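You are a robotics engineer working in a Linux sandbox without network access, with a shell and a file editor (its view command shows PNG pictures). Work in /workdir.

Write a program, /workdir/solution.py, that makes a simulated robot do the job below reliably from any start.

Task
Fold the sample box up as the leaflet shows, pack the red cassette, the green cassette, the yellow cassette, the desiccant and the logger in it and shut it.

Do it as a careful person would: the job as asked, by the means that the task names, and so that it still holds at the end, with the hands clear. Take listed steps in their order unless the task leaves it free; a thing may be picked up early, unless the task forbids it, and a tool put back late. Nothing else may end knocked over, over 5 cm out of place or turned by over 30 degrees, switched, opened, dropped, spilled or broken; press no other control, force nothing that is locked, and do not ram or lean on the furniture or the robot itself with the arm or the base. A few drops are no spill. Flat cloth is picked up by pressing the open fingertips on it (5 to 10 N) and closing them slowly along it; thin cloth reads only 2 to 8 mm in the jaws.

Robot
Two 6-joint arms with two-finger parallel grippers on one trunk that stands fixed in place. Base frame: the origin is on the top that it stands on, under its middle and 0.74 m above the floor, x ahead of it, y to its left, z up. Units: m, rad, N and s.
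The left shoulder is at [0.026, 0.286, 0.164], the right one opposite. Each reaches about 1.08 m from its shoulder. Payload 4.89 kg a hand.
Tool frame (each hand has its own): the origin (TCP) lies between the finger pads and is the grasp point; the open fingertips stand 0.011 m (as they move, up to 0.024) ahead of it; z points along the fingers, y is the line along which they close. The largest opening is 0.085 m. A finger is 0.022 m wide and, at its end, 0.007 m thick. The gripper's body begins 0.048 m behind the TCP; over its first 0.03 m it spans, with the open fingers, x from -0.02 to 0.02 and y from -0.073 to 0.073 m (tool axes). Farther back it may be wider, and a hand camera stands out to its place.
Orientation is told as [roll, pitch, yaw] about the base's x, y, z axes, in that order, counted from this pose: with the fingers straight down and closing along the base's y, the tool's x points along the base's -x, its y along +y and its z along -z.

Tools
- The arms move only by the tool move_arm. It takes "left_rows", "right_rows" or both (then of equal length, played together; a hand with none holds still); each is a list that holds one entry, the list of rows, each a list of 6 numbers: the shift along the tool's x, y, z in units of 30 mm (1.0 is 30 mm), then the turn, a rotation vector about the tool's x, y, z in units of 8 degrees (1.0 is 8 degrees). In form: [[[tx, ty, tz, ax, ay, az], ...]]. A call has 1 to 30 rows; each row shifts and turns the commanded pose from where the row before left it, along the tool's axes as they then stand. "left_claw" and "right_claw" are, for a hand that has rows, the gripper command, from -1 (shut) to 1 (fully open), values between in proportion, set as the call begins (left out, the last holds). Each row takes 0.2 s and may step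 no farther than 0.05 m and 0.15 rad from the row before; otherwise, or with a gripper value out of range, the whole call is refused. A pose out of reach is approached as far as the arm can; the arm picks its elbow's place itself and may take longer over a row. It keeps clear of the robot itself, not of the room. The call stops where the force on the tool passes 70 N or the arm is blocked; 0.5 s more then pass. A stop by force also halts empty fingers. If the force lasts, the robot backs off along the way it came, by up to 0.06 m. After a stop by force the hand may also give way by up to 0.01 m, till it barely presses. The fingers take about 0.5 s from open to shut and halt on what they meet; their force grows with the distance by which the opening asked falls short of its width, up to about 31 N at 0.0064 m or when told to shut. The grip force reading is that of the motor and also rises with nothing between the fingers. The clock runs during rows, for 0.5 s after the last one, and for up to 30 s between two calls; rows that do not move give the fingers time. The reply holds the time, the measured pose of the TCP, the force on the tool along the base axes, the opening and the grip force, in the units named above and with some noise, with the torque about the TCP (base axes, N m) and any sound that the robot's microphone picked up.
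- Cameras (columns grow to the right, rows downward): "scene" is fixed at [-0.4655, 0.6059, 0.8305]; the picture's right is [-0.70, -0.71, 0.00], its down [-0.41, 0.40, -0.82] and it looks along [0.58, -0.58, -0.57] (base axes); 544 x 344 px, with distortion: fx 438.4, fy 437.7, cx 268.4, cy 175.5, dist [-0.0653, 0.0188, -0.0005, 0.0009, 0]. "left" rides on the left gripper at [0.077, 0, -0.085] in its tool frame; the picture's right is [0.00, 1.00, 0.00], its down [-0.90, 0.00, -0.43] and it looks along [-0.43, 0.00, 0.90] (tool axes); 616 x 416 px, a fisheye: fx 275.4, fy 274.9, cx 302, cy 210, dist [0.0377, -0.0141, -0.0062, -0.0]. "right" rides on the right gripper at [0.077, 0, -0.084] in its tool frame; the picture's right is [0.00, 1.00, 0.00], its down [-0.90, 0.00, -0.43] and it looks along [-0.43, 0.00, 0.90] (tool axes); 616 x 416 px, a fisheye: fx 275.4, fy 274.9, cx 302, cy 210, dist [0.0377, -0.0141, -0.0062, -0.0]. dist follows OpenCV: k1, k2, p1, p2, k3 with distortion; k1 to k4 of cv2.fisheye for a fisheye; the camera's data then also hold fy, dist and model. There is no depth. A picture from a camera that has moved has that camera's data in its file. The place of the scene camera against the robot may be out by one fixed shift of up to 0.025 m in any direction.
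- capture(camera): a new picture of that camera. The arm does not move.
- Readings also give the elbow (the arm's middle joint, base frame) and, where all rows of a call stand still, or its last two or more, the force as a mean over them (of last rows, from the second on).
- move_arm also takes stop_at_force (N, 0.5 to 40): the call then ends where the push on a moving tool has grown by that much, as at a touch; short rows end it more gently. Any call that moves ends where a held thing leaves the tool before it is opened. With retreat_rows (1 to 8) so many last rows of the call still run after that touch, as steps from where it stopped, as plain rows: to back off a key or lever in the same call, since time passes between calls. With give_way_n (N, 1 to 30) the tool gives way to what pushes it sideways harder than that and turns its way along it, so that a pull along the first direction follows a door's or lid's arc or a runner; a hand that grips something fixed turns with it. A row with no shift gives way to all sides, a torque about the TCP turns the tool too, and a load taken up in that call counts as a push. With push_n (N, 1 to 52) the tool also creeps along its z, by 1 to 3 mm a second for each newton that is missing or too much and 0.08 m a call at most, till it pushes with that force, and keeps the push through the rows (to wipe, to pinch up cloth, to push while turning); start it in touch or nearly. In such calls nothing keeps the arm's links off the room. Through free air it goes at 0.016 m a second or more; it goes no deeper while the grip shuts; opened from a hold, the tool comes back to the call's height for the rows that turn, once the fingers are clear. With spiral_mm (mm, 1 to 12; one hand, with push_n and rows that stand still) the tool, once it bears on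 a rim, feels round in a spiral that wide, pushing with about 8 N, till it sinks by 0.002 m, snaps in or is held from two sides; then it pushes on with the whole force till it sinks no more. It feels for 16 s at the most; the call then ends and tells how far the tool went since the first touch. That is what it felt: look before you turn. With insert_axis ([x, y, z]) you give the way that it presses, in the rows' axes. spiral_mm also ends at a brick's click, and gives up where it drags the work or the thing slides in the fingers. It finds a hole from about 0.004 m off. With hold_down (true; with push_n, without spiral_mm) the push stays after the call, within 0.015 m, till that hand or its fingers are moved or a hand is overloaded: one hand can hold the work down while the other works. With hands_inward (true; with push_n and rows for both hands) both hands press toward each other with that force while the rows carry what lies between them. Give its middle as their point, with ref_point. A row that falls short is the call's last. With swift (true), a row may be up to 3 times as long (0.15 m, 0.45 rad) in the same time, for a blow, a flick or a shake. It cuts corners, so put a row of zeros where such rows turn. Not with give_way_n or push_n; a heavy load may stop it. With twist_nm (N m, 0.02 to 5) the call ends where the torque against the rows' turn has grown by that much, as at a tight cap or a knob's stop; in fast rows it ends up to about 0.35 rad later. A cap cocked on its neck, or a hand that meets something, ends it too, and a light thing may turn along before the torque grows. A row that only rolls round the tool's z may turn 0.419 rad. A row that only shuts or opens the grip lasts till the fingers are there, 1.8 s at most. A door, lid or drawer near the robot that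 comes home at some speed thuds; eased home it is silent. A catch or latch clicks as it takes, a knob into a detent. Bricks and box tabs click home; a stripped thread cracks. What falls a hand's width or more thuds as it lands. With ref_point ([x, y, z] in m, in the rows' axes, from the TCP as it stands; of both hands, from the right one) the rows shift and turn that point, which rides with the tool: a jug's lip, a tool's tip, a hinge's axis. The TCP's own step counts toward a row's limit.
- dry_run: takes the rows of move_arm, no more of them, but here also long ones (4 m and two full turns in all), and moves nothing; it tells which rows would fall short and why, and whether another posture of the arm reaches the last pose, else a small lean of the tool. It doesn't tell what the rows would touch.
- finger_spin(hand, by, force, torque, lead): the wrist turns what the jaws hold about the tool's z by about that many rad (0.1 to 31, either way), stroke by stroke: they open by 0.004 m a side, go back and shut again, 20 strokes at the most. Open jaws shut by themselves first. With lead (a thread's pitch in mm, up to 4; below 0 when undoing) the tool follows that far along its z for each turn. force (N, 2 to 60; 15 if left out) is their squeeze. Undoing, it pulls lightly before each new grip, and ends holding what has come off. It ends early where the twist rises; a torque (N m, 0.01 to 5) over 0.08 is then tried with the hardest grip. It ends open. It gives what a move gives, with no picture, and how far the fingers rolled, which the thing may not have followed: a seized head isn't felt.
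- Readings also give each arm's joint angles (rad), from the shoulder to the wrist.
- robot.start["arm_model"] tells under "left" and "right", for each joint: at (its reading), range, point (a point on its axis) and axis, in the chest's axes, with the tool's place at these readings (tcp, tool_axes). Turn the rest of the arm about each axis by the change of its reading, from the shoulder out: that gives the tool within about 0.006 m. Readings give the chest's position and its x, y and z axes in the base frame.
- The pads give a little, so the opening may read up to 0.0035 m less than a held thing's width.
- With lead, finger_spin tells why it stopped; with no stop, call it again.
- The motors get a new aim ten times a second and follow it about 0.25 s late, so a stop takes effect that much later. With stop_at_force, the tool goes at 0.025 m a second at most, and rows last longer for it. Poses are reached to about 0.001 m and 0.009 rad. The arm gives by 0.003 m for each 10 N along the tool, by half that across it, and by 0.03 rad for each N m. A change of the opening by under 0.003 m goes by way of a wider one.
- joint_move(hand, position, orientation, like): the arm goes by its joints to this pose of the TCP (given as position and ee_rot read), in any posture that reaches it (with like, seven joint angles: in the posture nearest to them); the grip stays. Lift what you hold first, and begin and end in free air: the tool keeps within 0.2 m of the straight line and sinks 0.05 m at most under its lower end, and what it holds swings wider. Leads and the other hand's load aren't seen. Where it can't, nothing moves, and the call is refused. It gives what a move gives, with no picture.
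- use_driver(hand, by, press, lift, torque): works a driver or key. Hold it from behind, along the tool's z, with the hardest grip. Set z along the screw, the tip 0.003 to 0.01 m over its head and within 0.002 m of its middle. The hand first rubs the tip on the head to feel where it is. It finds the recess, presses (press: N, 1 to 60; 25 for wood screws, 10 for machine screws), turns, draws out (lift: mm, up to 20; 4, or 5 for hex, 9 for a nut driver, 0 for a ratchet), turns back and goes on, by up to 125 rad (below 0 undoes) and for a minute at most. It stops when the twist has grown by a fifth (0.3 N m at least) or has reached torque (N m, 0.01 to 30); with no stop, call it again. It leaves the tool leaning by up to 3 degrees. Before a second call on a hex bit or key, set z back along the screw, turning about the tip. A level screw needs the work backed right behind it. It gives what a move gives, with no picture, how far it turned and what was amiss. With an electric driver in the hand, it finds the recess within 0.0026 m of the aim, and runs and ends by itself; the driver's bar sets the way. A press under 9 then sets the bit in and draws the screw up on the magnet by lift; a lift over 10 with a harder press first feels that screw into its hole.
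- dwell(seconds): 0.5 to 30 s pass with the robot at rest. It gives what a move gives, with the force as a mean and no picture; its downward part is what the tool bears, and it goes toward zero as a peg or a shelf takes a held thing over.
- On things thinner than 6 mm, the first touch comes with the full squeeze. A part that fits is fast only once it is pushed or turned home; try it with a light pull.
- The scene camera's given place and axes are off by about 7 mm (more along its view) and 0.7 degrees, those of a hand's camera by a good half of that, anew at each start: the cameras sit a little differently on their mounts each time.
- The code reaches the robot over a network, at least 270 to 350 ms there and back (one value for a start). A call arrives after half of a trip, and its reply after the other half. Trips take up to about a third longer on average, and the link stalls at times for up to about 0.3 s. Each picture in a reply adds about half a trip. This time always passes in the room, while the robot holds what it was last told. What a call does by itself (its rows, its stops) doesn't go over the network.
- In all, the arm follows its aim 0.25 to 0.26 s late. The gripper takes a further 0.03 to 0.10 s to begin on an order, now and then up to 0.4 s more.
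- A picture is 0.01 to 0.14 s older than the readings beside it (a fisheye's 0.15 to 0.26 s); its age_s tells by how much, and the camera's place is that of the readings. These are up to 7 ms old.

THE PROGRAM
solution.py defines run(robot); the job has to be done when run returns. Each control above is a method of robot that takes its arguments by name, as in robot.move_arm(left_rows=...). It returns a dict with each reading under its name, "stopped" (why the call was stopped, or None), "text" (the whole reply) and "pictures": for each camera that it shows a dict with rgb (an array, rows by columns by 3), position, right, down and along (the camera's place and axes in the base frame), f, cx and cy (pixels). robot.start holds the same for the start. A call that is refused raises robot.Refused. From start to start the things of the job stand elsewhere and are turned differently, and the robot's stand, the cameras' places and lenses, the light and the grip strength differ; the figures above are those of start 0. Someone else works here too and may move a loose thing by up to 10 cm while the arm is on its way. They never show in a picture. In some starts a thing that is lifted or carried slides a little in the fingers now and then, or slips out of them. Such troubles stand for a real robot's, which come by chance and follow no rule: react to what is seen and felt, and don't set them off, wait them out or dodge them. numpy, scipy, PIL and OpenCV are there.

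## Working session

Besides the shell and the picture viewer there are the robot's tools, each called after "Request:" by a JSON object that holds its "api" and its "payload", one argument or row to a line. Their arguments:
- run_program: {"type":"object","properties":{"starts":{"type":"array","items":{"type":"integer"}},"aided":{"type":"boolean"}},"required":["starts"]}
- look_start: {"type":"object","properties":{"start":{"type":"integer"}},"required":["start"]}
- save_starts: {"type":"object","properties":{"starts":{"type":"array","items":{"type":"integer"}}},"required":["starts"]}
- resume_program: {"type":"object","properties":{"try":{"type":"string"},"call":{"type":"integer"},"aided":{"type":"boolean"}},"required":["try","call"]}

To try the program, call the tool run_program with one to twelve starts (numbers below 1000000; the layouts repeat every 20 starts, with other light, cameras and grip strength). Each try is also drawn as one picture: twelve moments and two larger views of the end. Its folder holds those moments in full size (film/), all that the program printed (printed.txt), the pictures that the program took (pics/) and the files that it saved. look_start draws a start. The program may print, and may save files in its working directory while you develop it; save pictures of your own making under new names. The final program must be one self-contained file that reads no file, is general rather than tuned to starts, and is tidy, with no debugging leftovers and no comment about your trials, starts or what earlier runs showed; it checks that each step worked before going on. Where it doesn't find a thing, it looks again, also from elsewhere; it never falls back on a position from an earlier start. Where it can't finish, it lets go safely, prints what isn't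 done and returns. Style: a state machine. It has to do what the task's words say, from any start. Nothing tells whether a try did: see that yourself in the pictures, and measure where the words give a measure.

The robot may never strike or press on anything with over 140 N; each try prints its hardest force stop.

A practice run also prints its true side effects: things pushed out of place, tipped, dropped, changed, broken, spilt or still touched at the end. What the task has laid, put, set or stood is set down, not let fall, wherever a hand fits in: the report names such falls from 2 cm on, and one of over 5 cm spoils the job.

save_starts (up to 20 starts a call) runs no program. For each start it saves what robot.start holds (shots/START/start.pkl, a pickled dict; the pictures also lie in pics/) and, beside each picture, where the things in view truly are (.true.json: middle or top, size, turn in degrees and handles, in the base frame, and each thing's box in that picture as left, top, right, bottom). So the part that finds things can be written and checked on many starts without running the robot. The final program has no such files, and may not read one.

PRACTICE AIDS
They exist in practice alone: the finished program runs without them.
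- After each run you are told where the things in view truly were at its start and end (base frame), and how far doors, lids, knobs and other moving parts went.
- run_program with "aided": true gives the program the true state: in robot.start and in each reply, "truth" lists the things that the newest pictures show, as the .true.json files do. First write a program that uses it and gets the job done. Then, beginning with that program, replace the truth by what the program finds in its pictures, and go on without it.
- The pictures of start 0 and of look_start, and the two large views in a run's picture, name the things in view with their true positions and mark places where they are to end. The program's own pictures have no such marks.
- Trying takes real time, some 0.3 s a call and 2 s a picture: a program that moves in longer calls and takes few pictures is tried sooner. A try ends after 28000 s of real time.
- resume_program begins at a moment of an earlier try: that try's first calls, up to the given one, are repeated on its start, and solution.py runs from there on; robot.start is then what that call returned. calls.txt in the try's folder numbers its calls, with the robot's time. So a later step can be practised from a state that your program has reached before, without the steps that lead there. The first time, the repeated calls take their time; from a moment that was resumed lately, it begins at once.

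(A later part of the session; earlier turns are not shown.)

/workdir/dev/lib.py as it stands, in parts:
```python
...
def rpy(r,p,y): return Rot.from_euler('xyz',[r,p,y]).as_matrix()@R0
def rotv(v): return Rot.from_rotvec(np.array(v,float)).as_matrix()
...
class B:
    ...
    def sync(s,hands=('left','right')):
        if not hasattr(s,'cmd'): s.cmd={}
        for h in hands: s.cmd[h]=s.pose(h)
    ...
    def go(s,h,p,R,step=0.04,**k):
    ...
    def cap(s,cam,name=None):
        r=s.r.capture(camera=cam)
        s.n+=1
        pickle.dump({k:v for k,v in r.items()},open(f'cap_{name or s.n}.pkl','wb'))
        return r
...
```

View /workdir/v/a.png

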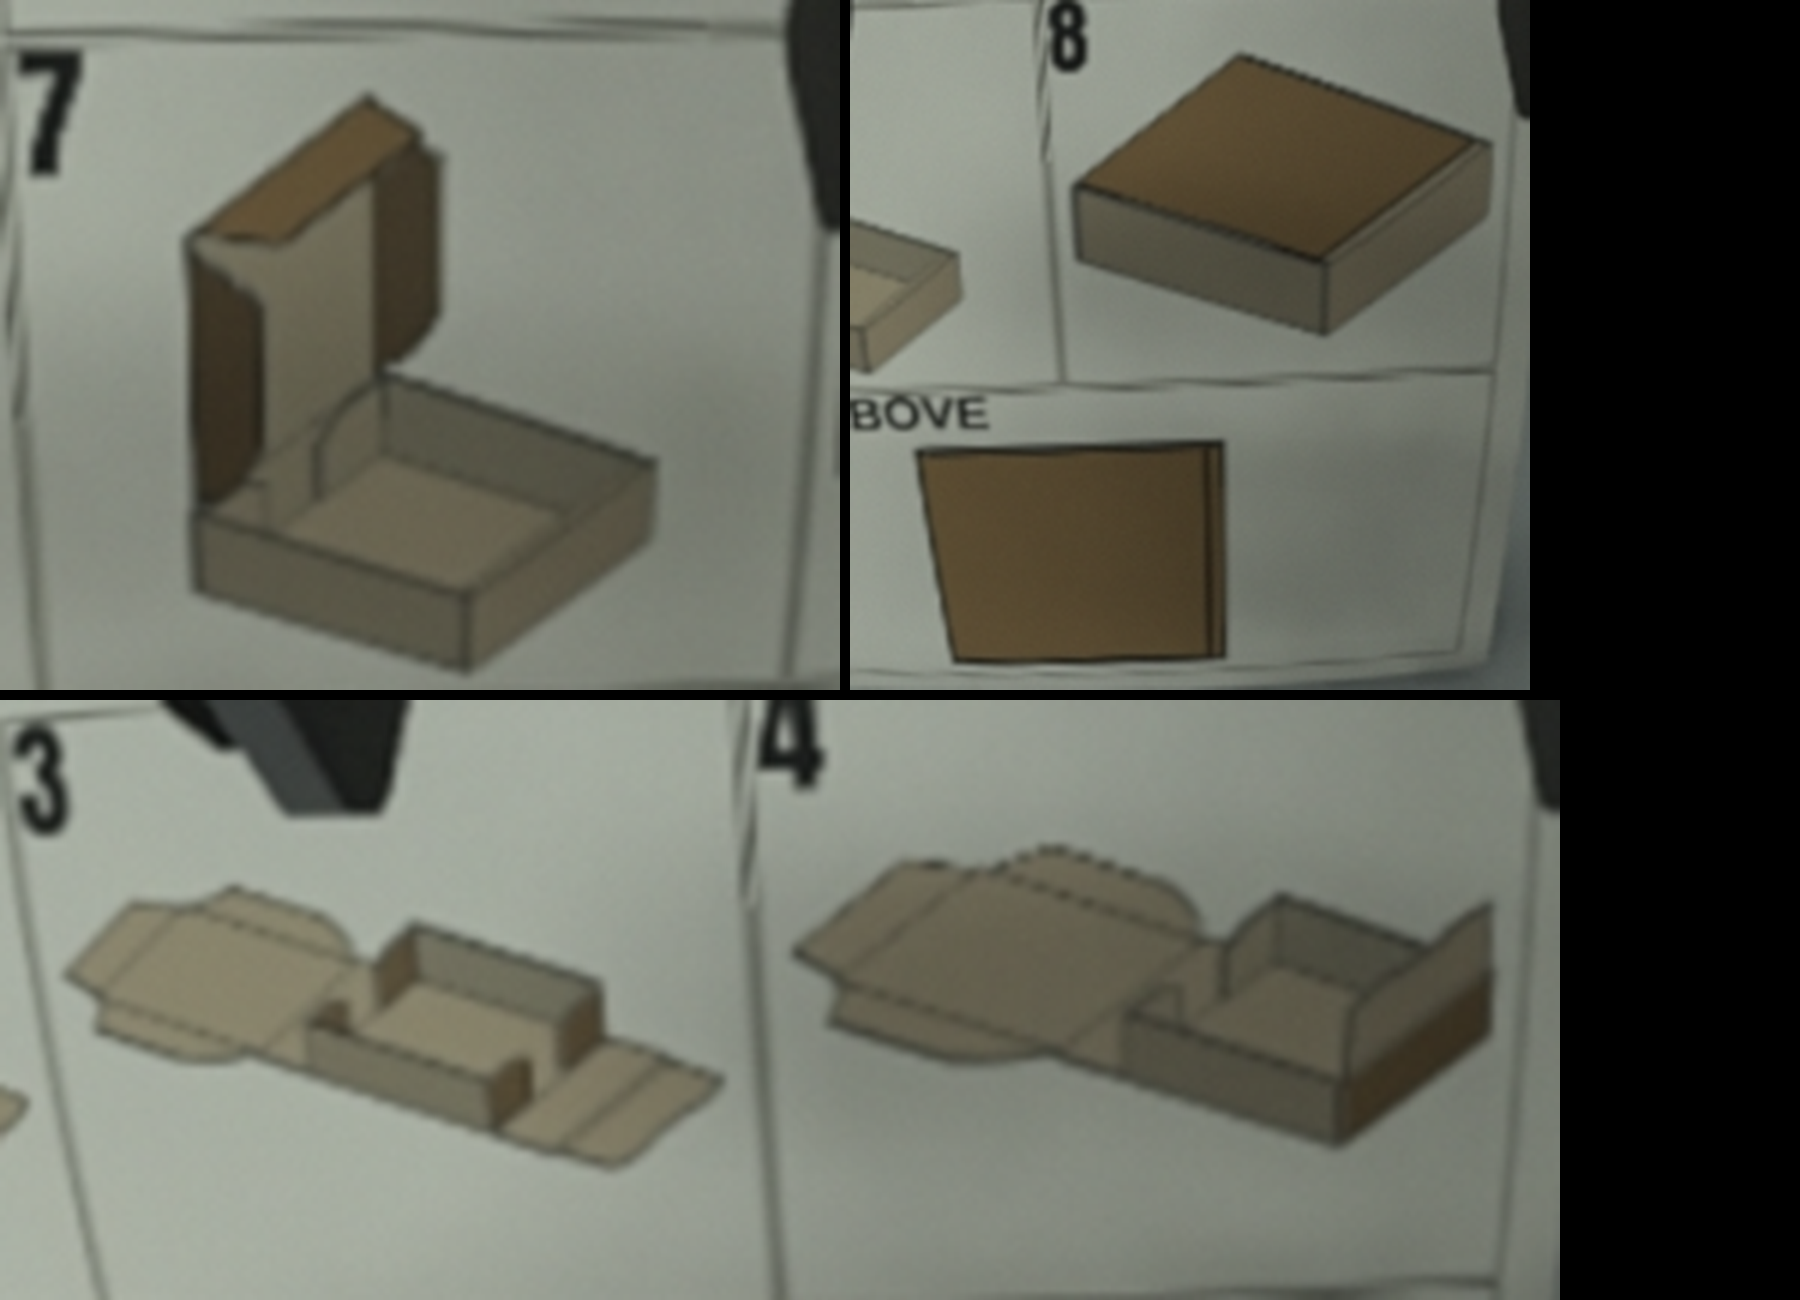

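View /workdir/v/o1.png

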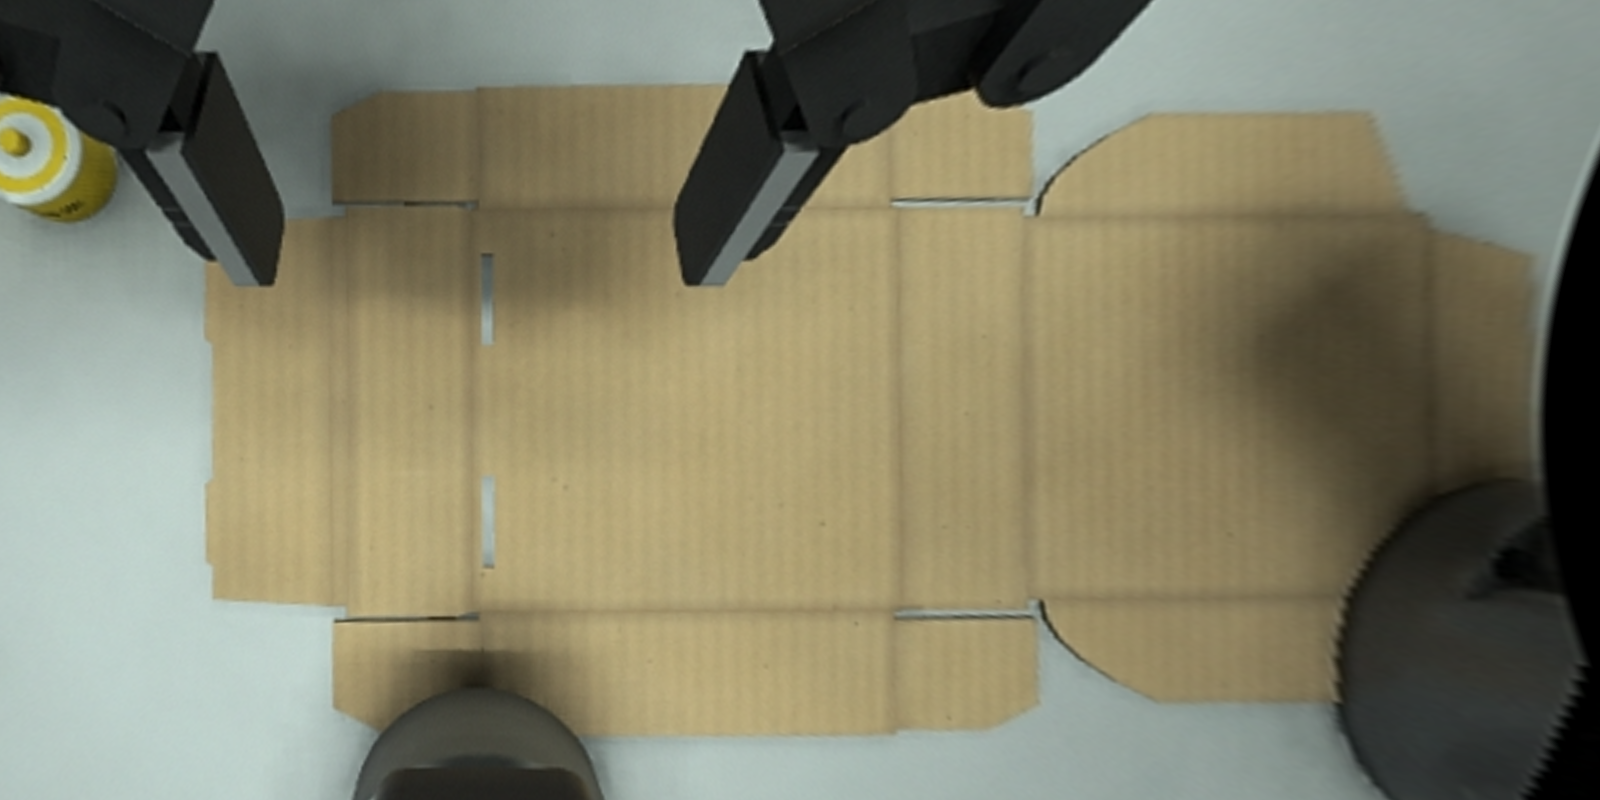

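View /workdir/v/o3.png

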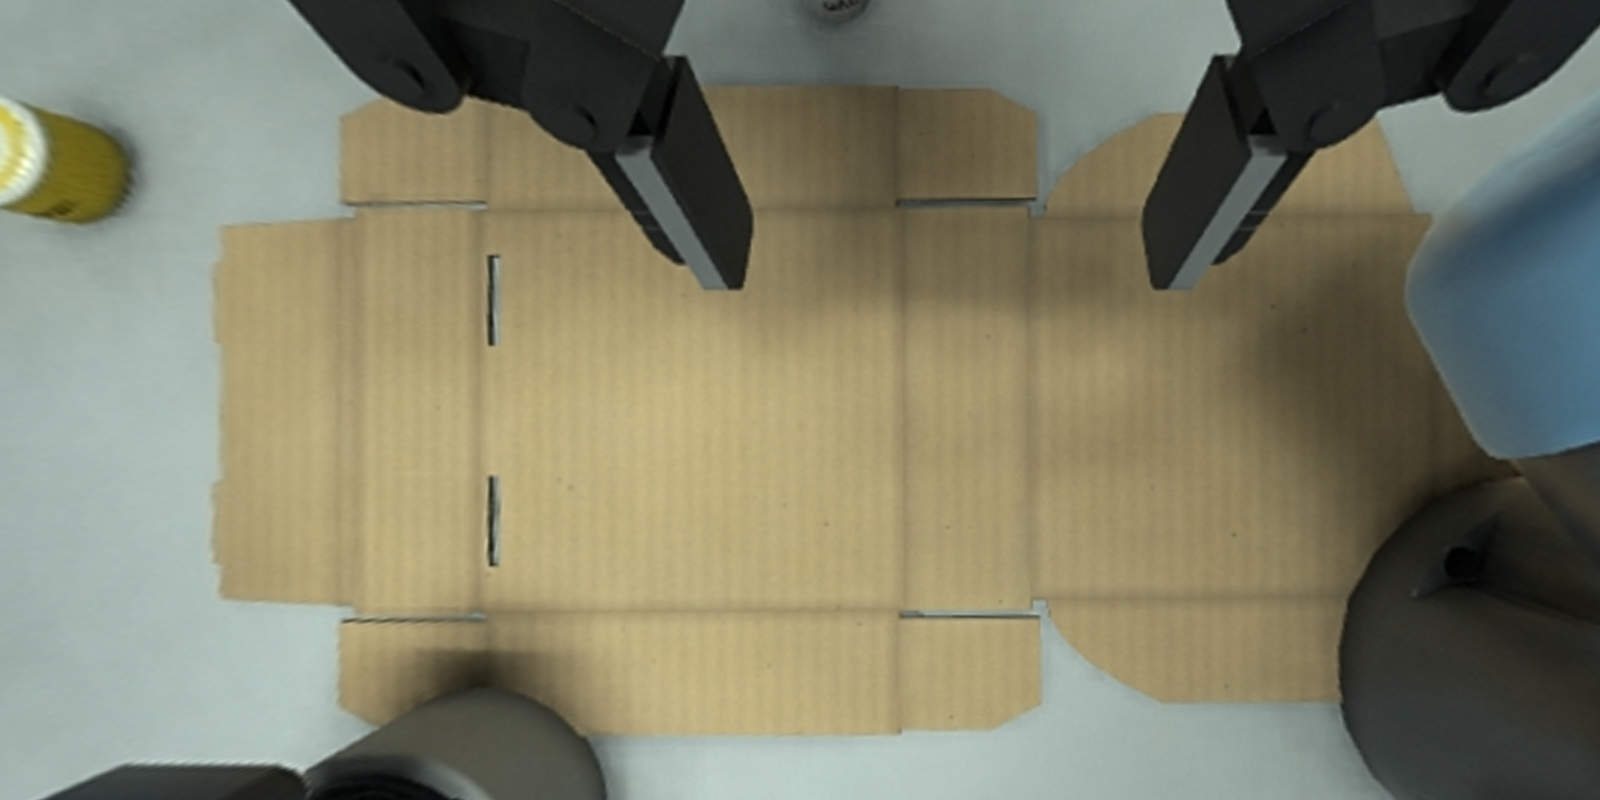

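```bash
cd /workdir; cat >> dev/lib.py <<'E'

def truth(r):
    return {t['name'].replace('sample box ',''):t for t in r.get('truth') or []}
def angs(r):
    T=truth(r); s=''
    if 'sample box' in T: s=f"box {T['sample box']['centre']} {T['sample box']['yaw']} tilt {T['sample box']['tilt']} | "
    ab=lambda n:''.join(w[0] for w in n.split()).upper() if ' ' in n else n
    return s+' '.join(f"{n}={t['now']}" if False else f"{SHORT.get(n,n)}={t['now']:.0f}" for n,t in sorted(T.items()) if 'now' in t)
SHORT={'left side':'LS','right side':'RS','left front ear':'LFE','right front ear':'RFE','left back ear':'LBE','right back ear':'RBE','front wall':'FW','wall top':'WT','inner wall':'IW','back wall':'BW','lid':'LID','lid flap':'FLAP','left lid wing':'LW','right lid wing':'RW'}
def Rz(a): return rotv([0,0,a])
def Rx(a): return rotv([a,0,0])
def Ry(a): return rotv([0,a,0])
rad=np.radians
E
cat > solution.py <<'E'
import sys; sys.path.insert(0,'/workdir/dev')
from lib import *
def run(robot):
    b=B(robot)
    b.go('right',[0.45,-0.7,0.35],rpy(0,0,-0.3))
    c=np.array([0.149,-0.244,0]); a=rad(17)
    p=c+Rz(a)@[0.0,0.13,0]
    b.go('left',[0.3,0.0,0.25],rpy(0,0,0))
    b.go('left',p+[0.05,0,0.2],rpy(0,0.4,0)); r=b.cap('left'); print(angs(r))
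    p=c+Rz(a)@[0.02,0.075,0]
    R=rpy(-0.3,0,a+np.pi/2*0)
    R=Rz(a)@Rx(-0.3)@rpy(0,0,np.pi/2)
    b.go('left',p+[0,0,0.1],R)
    b.go('left',p+[0,0,0.03],R)
    r=b.go('left',p+[0,0,0.0],R,step=0.005,stop_at_force=5); print(angs(r))
    p1,R1=b.cmd['left']
    r=b.go('left',p1+Rz(a)@[0,0.06,0],R1,step=0.01,push_n=10); print(r['text']); print(angs(r))
    b.sync()
    p1,R1=b.cmd['left']
    r=b.go('left',p1+[0.03,0.08,0],Rz(-a)@R1,step=0.01,push_n=10); print(angs(r))
    b.sync()
    p1,R1=b.cmd['left']
    r=b.go('left',p1+[0,0,0.1],R1); print(angs(r))
    b.go('left',[0.22,-0.1,0.2],rpy(0,0.4,0)); r=b.cap('left'); print(angs(r))
E
```

```text
(no output)
```

Request:
{"api": "run_program", "payload": {
  "starts": [11],
  "aided": true
}}

```text
start 11: the program ran to its end; ended at 25 s after 12 calls; force stops 0; side effects: none; picture: runs/004_start11/film.png
truly, at the start (base frame, m): sample box middle [0.149, -0.244, 0.002], turned -163.0 degrees; red cassette middle [0.44, 0.359, 0.016], turned -123.0 degrees; sample box inside top [0.149, -0.246, 0.003], turned -163.0 degrees; green cassette middle [0.416, 0.028, 0.016], turned -44.0 degrees; yellow cassette middle [0.335, 0.054, 0.016], turned -41.0 degrees; desiccant middle [0.335, 0.224, 0.015], turned 68.0 degrees; logger middle [0.575, 0.084, 0.01], turned 126.0 degrees; leaflet middle [0.48, -0.339, 0.133], turned -89.0 degrees; salt pot middle [0.459, 0.115, 0.03], turned -79.0 degrees; weighing dish middle [0.579, 0.275, 0.012], turned -95.0 degrees; spare beaker middle [0.518, -0.005, 0.048], turned -93.0 degrees; sample box left back ear middle [0.283, -0.32, 0.002], turned to 0.0 degrees (shut 90.0, open 0.0); sample box left side middle [0.251, -0.213, 0.002], turned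 to 0.0 degrees (shut 90.0, open 0.0); sample box left lid wing middle [0.306, -0.428, 0.002], turned to 0.0 degrees (shut 90.0, open 0.0); sample box left front ear middle [0.218, -0.106, 0.002], turned to -0.0 degrees (shut 90.0, open 0.0); sample box back wall middle [0.182, -0.351, 0.002], turned to -0.0 degrees (shut 90.0, open 0.0)
truly, at the end (base frame, m): sample box middle [0.134, -0.119, 0.002], turned -177.0 degrees; red cassette middle [0.44, 0.359, 0.016], turned -123.0 degrees; sample box inside top [0.135, -0.121, 0.003], turned -177.0 degrees; green cassette middle [0.416, 0.028, 0.016], turned -44.0 degrees; yellow cassette middle [0.335, 0.054, 0.016], turned -41.0 degrees; desiccant middle [0.335, 0.224, 0.015], turned 68.0 degrees; logger middle [0.575, 0.084, 0.01], turned 126.0 degrees; sample box left side middle [0.241, -0.114, 0.002], turned to 0.3 degrees (shut 90.0, open 0.0); sample box left front ear middle [0.235, -0.001, 0.002], turned to 0.4 degrees (shut 90.0, open 0.0); sample box left back ear middle [0.247, -0.225, 0.002], turned to -0.0 degrees (shut 90.0, open 0.0); sample box front wall middle [0.129, -0.008, 0.002], turned to 0.1 degrees (shut 90.0, open 0.0); sample box wall top middle [0.127, 0.021, 0.002], turned to 0.1 degrees (shut 90.0, open 0.0); sample box back wall middle [0.14, -0.231, 0.002], turned to -0.3 degrees (shut 90.0, open 0.0); sample box inner wall middle [0.126, 0.049, 0.002], turned to 0.0 degrees (shut 90.0, open 0.0); sample box right side middle [0.028, -0.125, 0.002], turned to 0.3 degrees (shut 90.0, open 0.0); sample box right front ear middle [0.022, -0.013, 0.002], turned to 0.5 degrees (shut 90.0, open 0.0)
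truly, parts that move: sample box left back ear turns from 90 (shut) to 0 (open) degrees: 0 at the start, 0 to 0 on the way, -0 at the end; sample box left side turns from 90 (shut) to 0 (open) degrees: 0 at the start, 0 to 0.3 on the way, 0.3 at the end; sample box left lid wing turns from 90 (shut) to 0 (open) degrees: 0 at the start, 0 to 0 on the way, 0 at the end; sample box left front ear turns from 90 (shut) to 0 (open) degrees: -0 at the start, -0 to 0.4 on the way, 0.4 at the end; sample box back wall turns from 90 (shut) to 0 (open) degrees: -0 at the start, -0.4 to -0 on the way, -0.3 at the end; sample box lid flap turns from 90 (shut) to 0 (open) degrees: 0 at the start, 0 to 0 on the way, 0 at the end; sample box inner wall turns from 90 (shut) to 0 (open) degrees: 0 at the start, 0 to 0 on the way, 0 at the end; sample box wall top turns from 90 (shut) to 0 (open) degrees: -0 at the start, -0 to 0.1 on the way, 0.1 at the end
y as much as was asked; the commanded pose now lies on the row's line, as far along as the tool got ['head pan, tilt: [-0.079, 1.127]', "stopped in row 4 (left hand): the force on the tool changed by as much as was asked; the commanded pose now lies on the row's line, as far along as the tool got"]
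box [0.149, -0.244, 0.002] -163.0 tilt 0 | BW=-0 FW=0 IW=-0 LBE=-0 LFE=0 LS=0 RFE=0 RS=0 WT=-0
 left t 16.9 [0.1304, -0.1143, 0.0143] [-0.003, 0.313, 1.865] F [1.8, -5.1, 13.6] op 0.0879 q [1.175, 0.389, 0.0, 2.248, 2.948, 1.543, 3.046] None ['head pan, tilt: [-0.079, 1.127]']
t: 16.9
left_position: [0.1304, -0.1143, 0.0143]
left_ee_rot: [-0.003, 0.313, 1.865]
left_force: [1.8, -5.1, 13.6]
left_wrist_torque: [0.05, 0.0, -0.05]
left_opening: 0.0879
left_grasp_force: 6.0
left_joint angles: [1.175, 0.389, 0.0, 2.248, 2.948, 1.543, 3.046]
left_elbow: [0.1175, 0.2664, 0.5578]
right_position: [0.4498, -0.6986, 0.3499]
right_ee_rot: [0.0, 0.002, -0.298]
right_force: [-0.2, -0.5, -1.0]
right_wrist_torque: [0.0, 0.0, -0.03]
right_opening: 0.0852
right_grasp_force: 0.1
right_joint angles: [-0.904, -0.075, 0.0, 1.635, 1.559, 1.571, -0.606]
right_elbow: [0.0476, -0.3904, 0.587]
left joints allow a turn about the tool's z of: [6.109, 0.0]
chest position: [-0.0, 0.0, 0.164]
chest axes: [[1.0, 0.0, 0.0001], [0.0, 1.0, -0.0001], [-0.0001, 0.0001, 1.0]]
head pan, tilt: [-0.079, 1.127]
box [0.135, -0.196, 0.002] -163.0 tilt 0 | BW=-0 FW=0 IW=0 LBE=-0 LFE=0 LS=0 RFE=0 RS=0 WT=0
 left t 19.5 [0.1601, -0.0363, 0.011] [0.0, 0.309, 1.571] F [-2.2, -6.6, 18.1] op 0.0882 q [0.969, 0.272, 0.0, 2.445, 2.976, 1.398, 2.564] None ['head pan, tilt: [-0.079, 1.127]']
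box [0.134, -0.12, 0.002] -177.0 tilt 0 | BW=-0 FW=0 IW=0 LBE=-0 LFE=0 LS=0 RFE=0 RS=0 WT=0
 left t 20.7 [0.1606, -0.0327, 0.0301] [0.0, 0.305, 1.573] F [-0.6, 0.6, 0.1] op 0.0854 q [0.963, 0.202, 0.0, 2.442, 2.899, 1.4, 2.559] stopped in row 3 (left hand): the held thing left the tool; the commanded pose is now the measured one ['head pan, tilt: [-0.079, 1.127]', 'stopped in row 3 (left hand): the held thing left the tool; the commanded pose is now the measured one']
box [0.134, -0.119, 0.002] -177.0 tilt 0 | BW=-0 FW=0 IW=0 LBE=-0 LFE=0 LS=0 RFE=0 RS=0 WT=0
 left t 24.1 [0.2209, -0.0992, 0.1999] [-0.007, 0.398, -0.005] F [-0.9, -0.2, 0.0] op 0.0854 q [0.88, 0.225, 0.0, 1.682, 1.649, 1.264, 0.836] None ['head pan, tilt: [-0.079, 1.127]']
box [0.134, -0.119, 0.002] -177.0 tilt 0 | BW=-0 FW=0 IW=0 LBE=-0 LFE=0 LS=0 RFE=0 RS=0 WT=0
```

```bash
cd /workdir; cut -c1-250 runs/004_start11/printed.txt | head -9
```

```text
 right t 3.2 [0.4497, -0.6991, 0.3499] [0.0, 0.002, -0.298] F [0.2, 0.8, 0.5] op 0.0852 q [-0.904, -0.073, 0.0, 1.634, 1.559, 1.573, -0.606] None ['head pan, tilt: [-0.079, 1.127]']
 left t 5.7 [0.2991, -0.0028, 0.2518] [0.002, -0.001, 0.0] F [0.3, 0.4, 0.4] op 0.0852 q [0.777, -0.031, 0.0, 1.848, 1.817, 1.573, 0.778] None ['head pan, tilt: [-0.079, 1.127]']
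 left t 7.5 [0.1615, -0.121, 0.1982] [0.002, 0.396, -0.004] F [0.3, -0.7, -0.5] op 0.0852 q [0.99, 0.223, 0.0, 1.696, 1.691, 1.244, 0.949] None ['head pan, tilt: [-0.079, 1.127]']
box [0.149, -0.244, 0.002] -163.0 tilt 0 | BW=-0 FW=-0 IW=0 LBE=0 LFE=-0 LS=0 RFE=-0 RS=0 WT=-0
 left t 11.8 [0.1461, -0.1668, 0.1003] [0.0, 0.302, 1.871] F [0.0, 0.6, 0.6] op 0.0852 q [1.187, 0.295, 0.0, 2.032, 2.628, 1.546, 3.063] None ['head pan, tilt: [-0.079, 1.127]']
 left t 13.0 [0.1461, -0.1657, 0.0292] [0.0, 0.302, 1.869] F [0.0, 0.1, 0.5] op 0.0852 q [1.185, 0.436, 0.0, 2.084, 2.82, 1.545, 3.058] None ['head pan, tilt: [-0.079, 1.127]']
 left t 14.7 [0.1462, -0.167, 0.0165] [0.0, 0.302, 1.869] F [0.6, 0.3, 0.6] op 0.0852 q [1.187, 0.466, 0.0, 2.086, 2.852, 1.545, 3.06] stopped in row 4 (left hand): the force on the tool changed by as much as was asked; the commanded pose now lies on
box [0.149, -0.244, 0.002] -163.0 tilt 0 | BW=-0 FW=0 IW=-0 LBE=-0 LFE=0 LS=0 RFE=0 RS=0 WT=-0
 left t 16.9 [0.1304, -0.1143, 0.0143] [-0.003, 0.313, 1.865] F [1.8, -5.1, 13.6] op 0.0879 q [1.175, 0.389, 0.0, 2.248, 2.948, 1.543, 3.046] None ['head pan, tilt: [-0.079, 1.127]']
```

View /workdir/runs/004_start11/film.png

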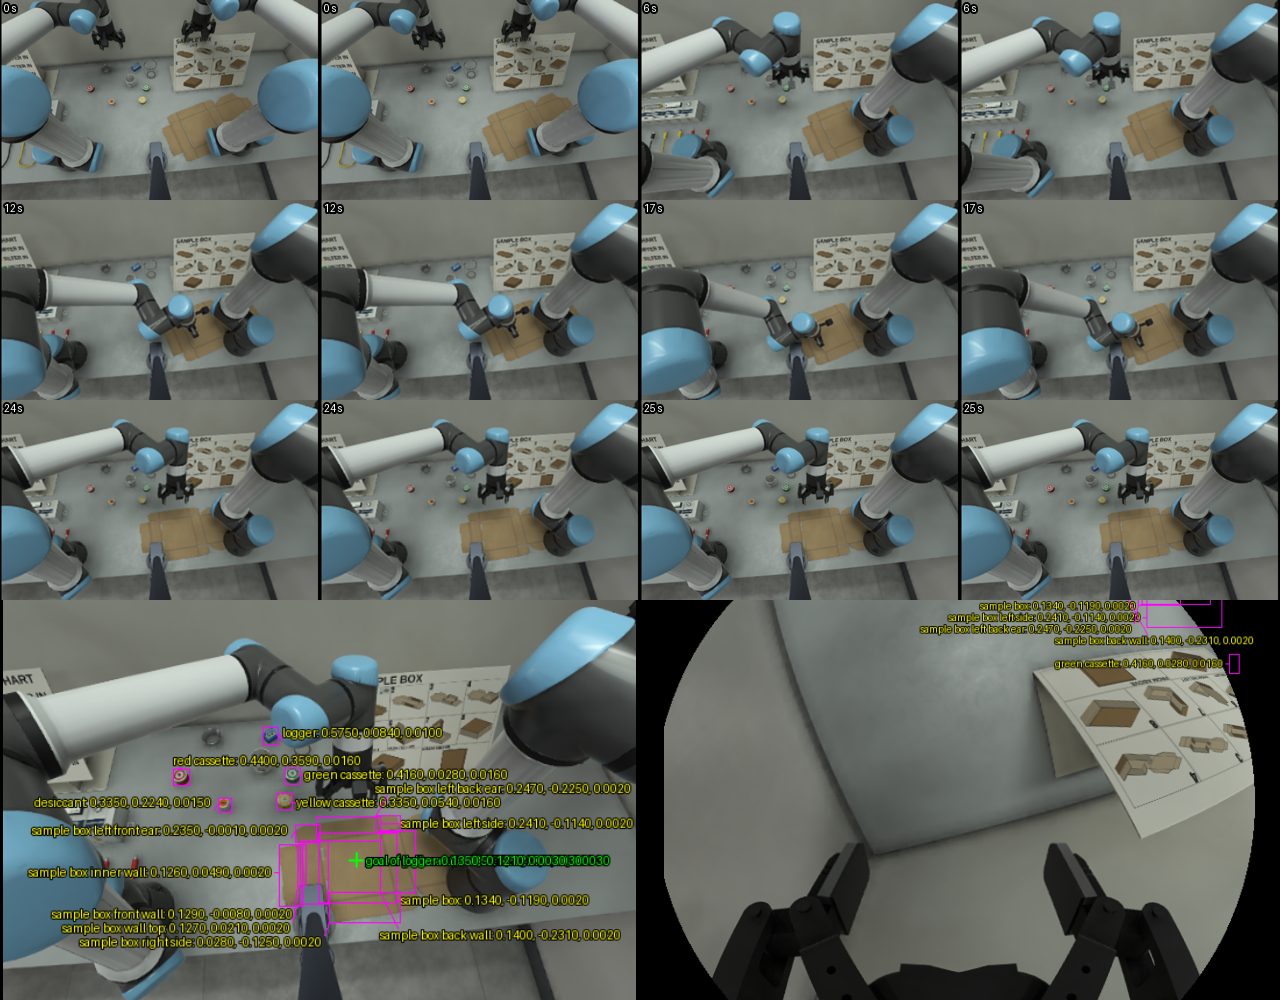

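```bash
cd /workdir; cat >> dev/lib.py <<'E'

def tipz(op):
    """fingertip ahead of the TCP for an opening"""
    y=0.037-(0.085-op)/2
    return 0.011+np.sqrt(0.05745**2-y*y)-0.04395
def claw(op): return float(np.clip(op/0.085*2-1,-1,1))
class B2(B):
    quiet=False
    def show(s,h,tag=''):
        if s.quiet: return
        r=s.last
        extra=[l[:130] for l in r['text'].split('\n') if not l.startswith(('t:','left_','right_','chest','left joints allow','right joints allow','head pan'))]
        print(tag,h[0],r['t'],r[h+'_position'],'F',r[h+'_force'],'op',r[h+'_opening'],extra or '',angs(r))
    def path(s,tag='',step=0.04,ang=0.13,still=0,**kw):
        P={h:kw.pop(h) for h in ('left','right') if h in kw}
        rows={h:[] for h in P}
        n=len(next(iter(P.values())))
        for i in range(n):
            m=1
            for h in P:
                p,R=P[h][i]; p0,Ra=s.cmd[h]
                m=max(m,np.ceil(np.linalg.norm(np.array(p)-p0)/step-1e-6),np.ceil(Rot.from_matrix(Ra.T@R).magnitude()/ang))
            m=int(m)
            for h in P:
                p,R=P[h][i]; p=np.array(p,float); p0,Ra=s.cmd[h]
                rv=Rot.from_matrix(Ra.T@R).as_rotvec()/m; Rc=Ra
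                for k in range(m):
                    rows[h].append([float(v) for v in list(Rc.T@(p-p0)/m/0.03)+list(rv/np.radians(8))]); Rc=Rc@rotv(rv)
                s.cmd[h]=(p,R)
        for h in P: rows[h]+=[[0.]*6]*still
        N=len(rows[next(iter(P))])
        for i in range(0,N,30):
            r=s.last=s.r.move_arm(**{h+'_rows':[rows[h][i:i+30]] for h in P},**kw)
            if r['stopped'] or 'out of reach' in r['text'] or 'push_n' in kw:
                s.sync(list(P))
                if r['stopped']: break
        for h in P: s.show(h,tag)
        return r
    def go(s,h,p,R=None,tag='',**k):
        return s.path(tag,**{h:[(p,s.cmd[h][1] if R is None else R)]},**k)
    def by(s,h,d,tag='',**k):
        return s.go(h,s.cmd[h][0]+np.array(d),None,tag,**k)
    def grip(s,h,op,n=3):
        return s.path('grip',**{h:[s.cmd[h]],h+'_claw':claw(op)},still=n-1)
E
cat > solution.py <<'E'
import sys; sys.path.insert(0,'/workdir/dev')
from lib import *
def box(r):
    t=truth(r)['sample box']; return np.array(t['centre'][:2]+[0]),rad(t['yaw']+180)
def run(robot):
    b=B2(robot)
    b.go('right',[0.45,-0.7,0.35],rpy(0,0,-0.3))
    c,a=box(robot.start)
    b.go('left',[0.3,0.0,0.25],rpy(0,0,-1.2))
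    p=c+Rz(a)@[0.02,0.075,0]
    R=Rz(a)@Rx(-0.15)@rpy(0,0,-np.pi/2)
    b.go('left',p+[0,0,0.1],R); b.cap('left')
    b.go('left',p+[0,0,0.025],R)
    b.go('left',p+[0,0,0.0],R,step=0.005,stop_at_force=3)
    p1,R1=b.cmd['left']
    tgt=np.array([0.18,-0.1,0])+[0.02,0.075,p1[2]]
    b.go('left',tgt,Rz(-a)@R1,step=0.01,push_n=8)
    b.by('left',[0,0,0.01]); b.by('left',[0,0,0.05])
    c,a=box(b.last)
    b.grip('left',0)
    R=Rz(a)@Rx(-0.35)@rpy(0,0,-np.pi/2)
    p=c+Rz(a)@[0.0,0.06,0]
    b.go('left',p+[0,0.007,0.04],R)
    b.by('left',[0,0,-0.03],step=0.005,stop_at_force=3)
    b.by('left',[0,0,0],push_n=15,hold_down=True,still=5)
    c,a=box(b.last)
    op=0.03
    b.go('right',[0.32,-0.4,0.33],rpy(0,0,0.6),right_claw=claw(op))
    b.go('right',[0.3,-0.2,0.2],rpy(0,0,1.5))
    # outer pad point
    def pose(X,Y,Z,tilt):
        R=Rz(a)@Ry(tilt)@rpy(0,0,np.pi/2)
        s=np.sign((Rz(a)@[1,0,0])@R[:,1])
        return c+Rz(a)@[X,Y,Z]-R@[0,s*op/2,tipz(op)],R
    b.path(right=[pose(0.137,-0.05,0.1,0.05)]); b.cap('right'); b.cap('scene'); b.cap('left')
    b.path(right=[pose(0.137,-0.05,0.01,0.15)],still=2)
    b.by('right',[0,0,-0.02],step=0.003,stop_at_force=2,tag='table')
    b.by('right',[0,0,0.0006],still=2)
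    b.by('right',Rz(a)@[-0.012,0,0],step=0.001,stop_at_force=4,tag='edge')
    b.by('right',[0,0,0],still=2)
    p0,R0_=b.cmd['right']
    for th in (3,6,10,15,20,25,30,40,50):
        b.go('right',p0+Rz(a)@[-0.0495*(1-np.cos(rad(th))),0,0.0495*np.sin(rad(th))],R0_,step=0.003,still=2,tag=f'th{th}')
    b.cap('right')
    b.by('right',Rz(a)@[0.03,0,0.0],step=0.005,still=2)
    for i in range(3): b.last=robot.dwell(seconds=5); b.show('right')
E
```

```text
(no output)
```

Request:
{"api": "run_program", "payload": {
  "starts": [11],
  "aided": true
}}

```text
start 11: the program ran to its end; ended at 76 s after 38 calls; force stops 0; side effects: sample box is still touched; picture: runs/005_start11/film.png
truly, at the start (base frame, m): sample box middle [0.149, -0.244, 0.002], turned -163.0 degrees; red cassette middle [0.44, 0.359, 0.016], turned -123.0 degrees; sample box inside top [0.149, -0.246, 0.003], turned -163.0 degrees; green cassette middle [0.416, 0.028, 0.016], turned -44.0 degrees; yellow cassette middle [0.335, 0.054, 0.016], turned -41.0 degrees; desiccant middle [0.335, 0.224, 0.015], turned 68.0 degrees; logger middle [0.575, 0.084, 0.01], turned 126.0 degrees; leaflet middle [0.48, -0.339, 0.133], turned -89.0 degrees; salt pot middle [0.459, 0.115, 0.03], turned -79.0 degrees; weighing dish middle [0.579, 0.275, 0.012], turned -95.0 degrees; spare beaker middle [0.518, -0.005, 0.048], turned -93.0 degrees; sample box left back ear middle [0.283, -0.32, 0.002], turned to 0.0 degrees (shut 90.0, open 0.0); sample box left side middle [0.251, -0.213, 0.002], turned to 0.0 degrees (shut 90.0, open 0.0); sample box left lid wing middle [0.306, -0.428, 0.002], turned to 0.0 degrees (shut 90.0, open 0.0); sample box left front ear middle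 [0.218, -0.106, 0.002], turned to -0.0 degrees (shut 90.0, open 0.0); sample box back wall middle [0.182, -0.351, 0.002], turned to -0.0 degrees (shut 90.0, open 0.0)
truly, at the end (base frame, m): sample box middle [0.172, -0.12, 0.002], turned -174.0 degrees; red cassette middle [0.44, 0.359, 0.016], turned -123.0 degrees; sample box inside top [0.172, -0.122, 0.003], turned -174.0 degrees; green cassette middle [0.416, 0.028, 0.016], turned -44.0 degrees; yellow cassette middle [0.335, 0.054, 0.016], turned -41.0 degrees; logger middle [0.575, 0.084, 0.01], turned 126.0 degrees; sample box front wall middle [0.159, -0.009, 0.002], turned to 0.0 degrees (shut 90.0, open 0.0); sample box wall top middle [0.156, 0.019, 0.002], turned to 0.1 degrees (shut 90.0, open 0.0); sample box left side middle [0.278, -0.109, 0.002], turned to 0.0 degrees (shut 90.0, open 0.0); sample box left back ear middle [0.29, -0.219, 0.002], turned to 0.0 degrees (shut 90.0, open 0.0); sample box inner wall middle [0.153, 0.047, 0.002], turned to 0.1 degrees (shut 90.0, open 0.0); sample box left front ear middle [0.265, 0.003, 0.002], turned to 0.2 degrees (shut 90.0, open 0.0); sample box right front ear middle [0.053, -0.02, 0.002], turned to 0.1 degrees (shut 90.0, open 0.0); sample box right side middle [0.065, -0.132, 0.002], turned to 0.0 degrees (shut 90.0, open 0.0); sample box back wall middle [0.184, -0.231, 0.002], turned to 0.0 degrees (shut 90.0, open 0.0); sample box left lid wing middle [0.292, -0.33, 0.002], turned to 0.0 degrees (shut 90.0, open 0.0)
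truly, parts that move: sample box left back ear turns from 90 (shut) to 0 (open) degrees: 0 at the start, 0 to 0 on the way, 0 at the end; sample box left side turns from 90 (shut) to 0 (open) degrees: 0 at the start, 0 to 0.2 on the way, 0 at the end; sample box left lid wing turns from 90 (shut) to 0 (open) degrees: 0 at the start, 0 to 0 on the way, 0 at the end; sample box left front ear turns from 90 (shut) to 0 (open) degrees: -0 at the start, -0 to 0.2 on the way, 0.2 at the end; sample box back wall turns from 90 (shut) to 0 (open) degrees: -0 at the start, -0.1 to -0 on the way, 0 at the end; sample box lid flap turns from 90 (shut) to 0 (open) degrees: 0 at the start, 0 to 0 on the way, 0 at the end; sample box inner wall turns from 90 (shut) to 0 (open) degrees: 0 at the start, 0 to 0.1 on the way, 0.1 at the end; sample box wall top turns from 90 (shut) to 0 (open) degrees: -0 at the start, -0 to 0.2 on the way, 0.1 at the end
] op 0.0306 ["stopped in row 9 (right hand): the force on the tool changed by as much as was asked; the commanded pose now lies on the row's lin"] box [0.171, -0.12, 0.002] -174.0 tilt 0 | BW=0 FW=0 IW=0 LBE=0 LFE=0 LW=0 LS=0 RFE=0 RS=0 WT=0
 r 41.6 [0.2929, -0.1563, 0.0286] F [-0.4, -0.2, 2.3] op 0.0299  box [0.171, -0.12, 0.002] -174.0 tilt 0 | BW=0 FW=0 IW=0 LBE=0 LFE=0 LW=0 LS=-0 RFE=0 RS=0 WT=0
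th3 r 43.0 [0.2928, -0.156, 0.0303] F [0.6, 0.3, 0.0] op 0.0302  box [0.171, -0.12, 0.002] -174.0 tilt 0 | BW=0 FW=0 IW=0 LBE=0 LFE=0 LW=0 LS=0 RFE=0 RS=0 WT=0
th6 r 44.3 [0.2929, -0.1559, 0.0338] F [-0.2, 0.8, -0.8] op 0.0302  box [0.171, -0.12, 0.002] -174.0 tilt 0 | BW=0 FW=0 IW=0 LBE=0 LFE=0 LW=0 LS=0 RFE=0 RS=0 WT=0
th10 r 45.9 [0.2926, -0.1554, 0.0362] F [0.1, 0.4, 0.2] op 0.0302  box [0.171, -0.12, 0.002] -174.0 tilt 0 | BW=0 FW=0 IW=0 LBE=0 LFE=0 LW=0 LS=0 RFE=0 RS=0 WT=0
th15 r 47.5 [0.2912, -0.1553, 0.0402] F [0.9, -0.4, -0.9] op 0.0302  box [0.171, -0.12, 0.002] -174.0 tilt 0 | BW=0 FW=0 IW=0 LBE=0 LFE=0 LW=0 LS=0 RFE=0 RS=0 WT=0
th20 r 49.1 [0.2888, -0.1562, 0.0444] F [-0.1, 0.4, -0.1] op 0.0302  box [0.171, -0.12, 0.002] -174.0 tilt 0 | BW=0 FW=0 IW=0 LBE=0 LFE=0 LW=0 LS=0 RFE=0 RS=0 WT=0
th25 r 50.7 [0.2878, -0.1561, 0.048] F [0.4, -0.5, 0.5] op 0.0302  box [0.171, -0.12, 0.002] -174.0 tilt 0 | BW=0 FW=0 IW=0 LBE=0 LFE=0 LW=0 LS=0 RFE=0 RS=0 WT=0
th30 r 52.3 [0.2869, -0.156, 0.0511] F [0.4, 0.0, -0.7] op 0.0302  box [0.171, -0.12, 0.002] -174.0 tilt 0 | BW=0 FW=0 IW=0 LBE=0 LFE=0 LW=0 LS=0 RFE=0 RS=0 WT=0
th40 r 54.1 [0.2813, -0.1565, 0.0591] F [-0.4, 0.4, 0.1] op 0.0302  box [0.171, -0.12, 0.002] -174.0 tilt 0 | BW=0 FW=0 IW=0 LBE=0 LFE=0 LW=0 LS=0 RFE=0 RS=0 WT=0
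th50 r 55.9 [0.2752, -0.1574, 0.0665] F [1.2, -0.4, 0.2] op 0.0302  box [0.171, -0.12, 0.002] -174.0 tilt 0 | BW=0 FW=0 IW=0 LBE=0 LFE=0 LW=0 LS=0 RFE=0 RS=0 WT=0
 r 58.7 [0.304, -0.1548, 0.0653] F [-0.2, -0.5, 1.2] op 0.0302  box [0.171, -0.12, 0.002] -174.0 tilt 0 | BW=0 FW=0 IW=0 LBE=0 LFE=0 LW=0 LS=0 RFE=0 RS=0 WT=0
 r 64.5 [0.304, -0.1548, 0.0653] F [-0.7, 0.2, 0.4] op 0.0302  box [0.171, -0.12, 0.002] -174.0 tilt 0 | BW=0 FW=0 IW=0 LBE=0 LFE=0 LW=0 LS=0 RFE=0 RS=0 WT=0
 r 70.3 [0.304, -0.1548, 0.0653] F [0.8, 0.5, -0.2] op 0.0302  box [0.171, -0.12, 0.002] -174.0 tilt 0 | BW=0 FW=0 IW=0 LBE=0 LFE=0 LW=0 LS=0 RFE=0 RS=0 WT=0
 r 76.0 [0.304, -0.1548, 0.0653] F [-0.9, 0.0, -0.8] op 0.0302  box [0.172, -0.12, 0.002] -174.0 tilt 0 | BW=0 FW=0 IW=0 LBE=0 LFE=0 LW=0 LS=0 RFE=0 RS=0 WT=0
```

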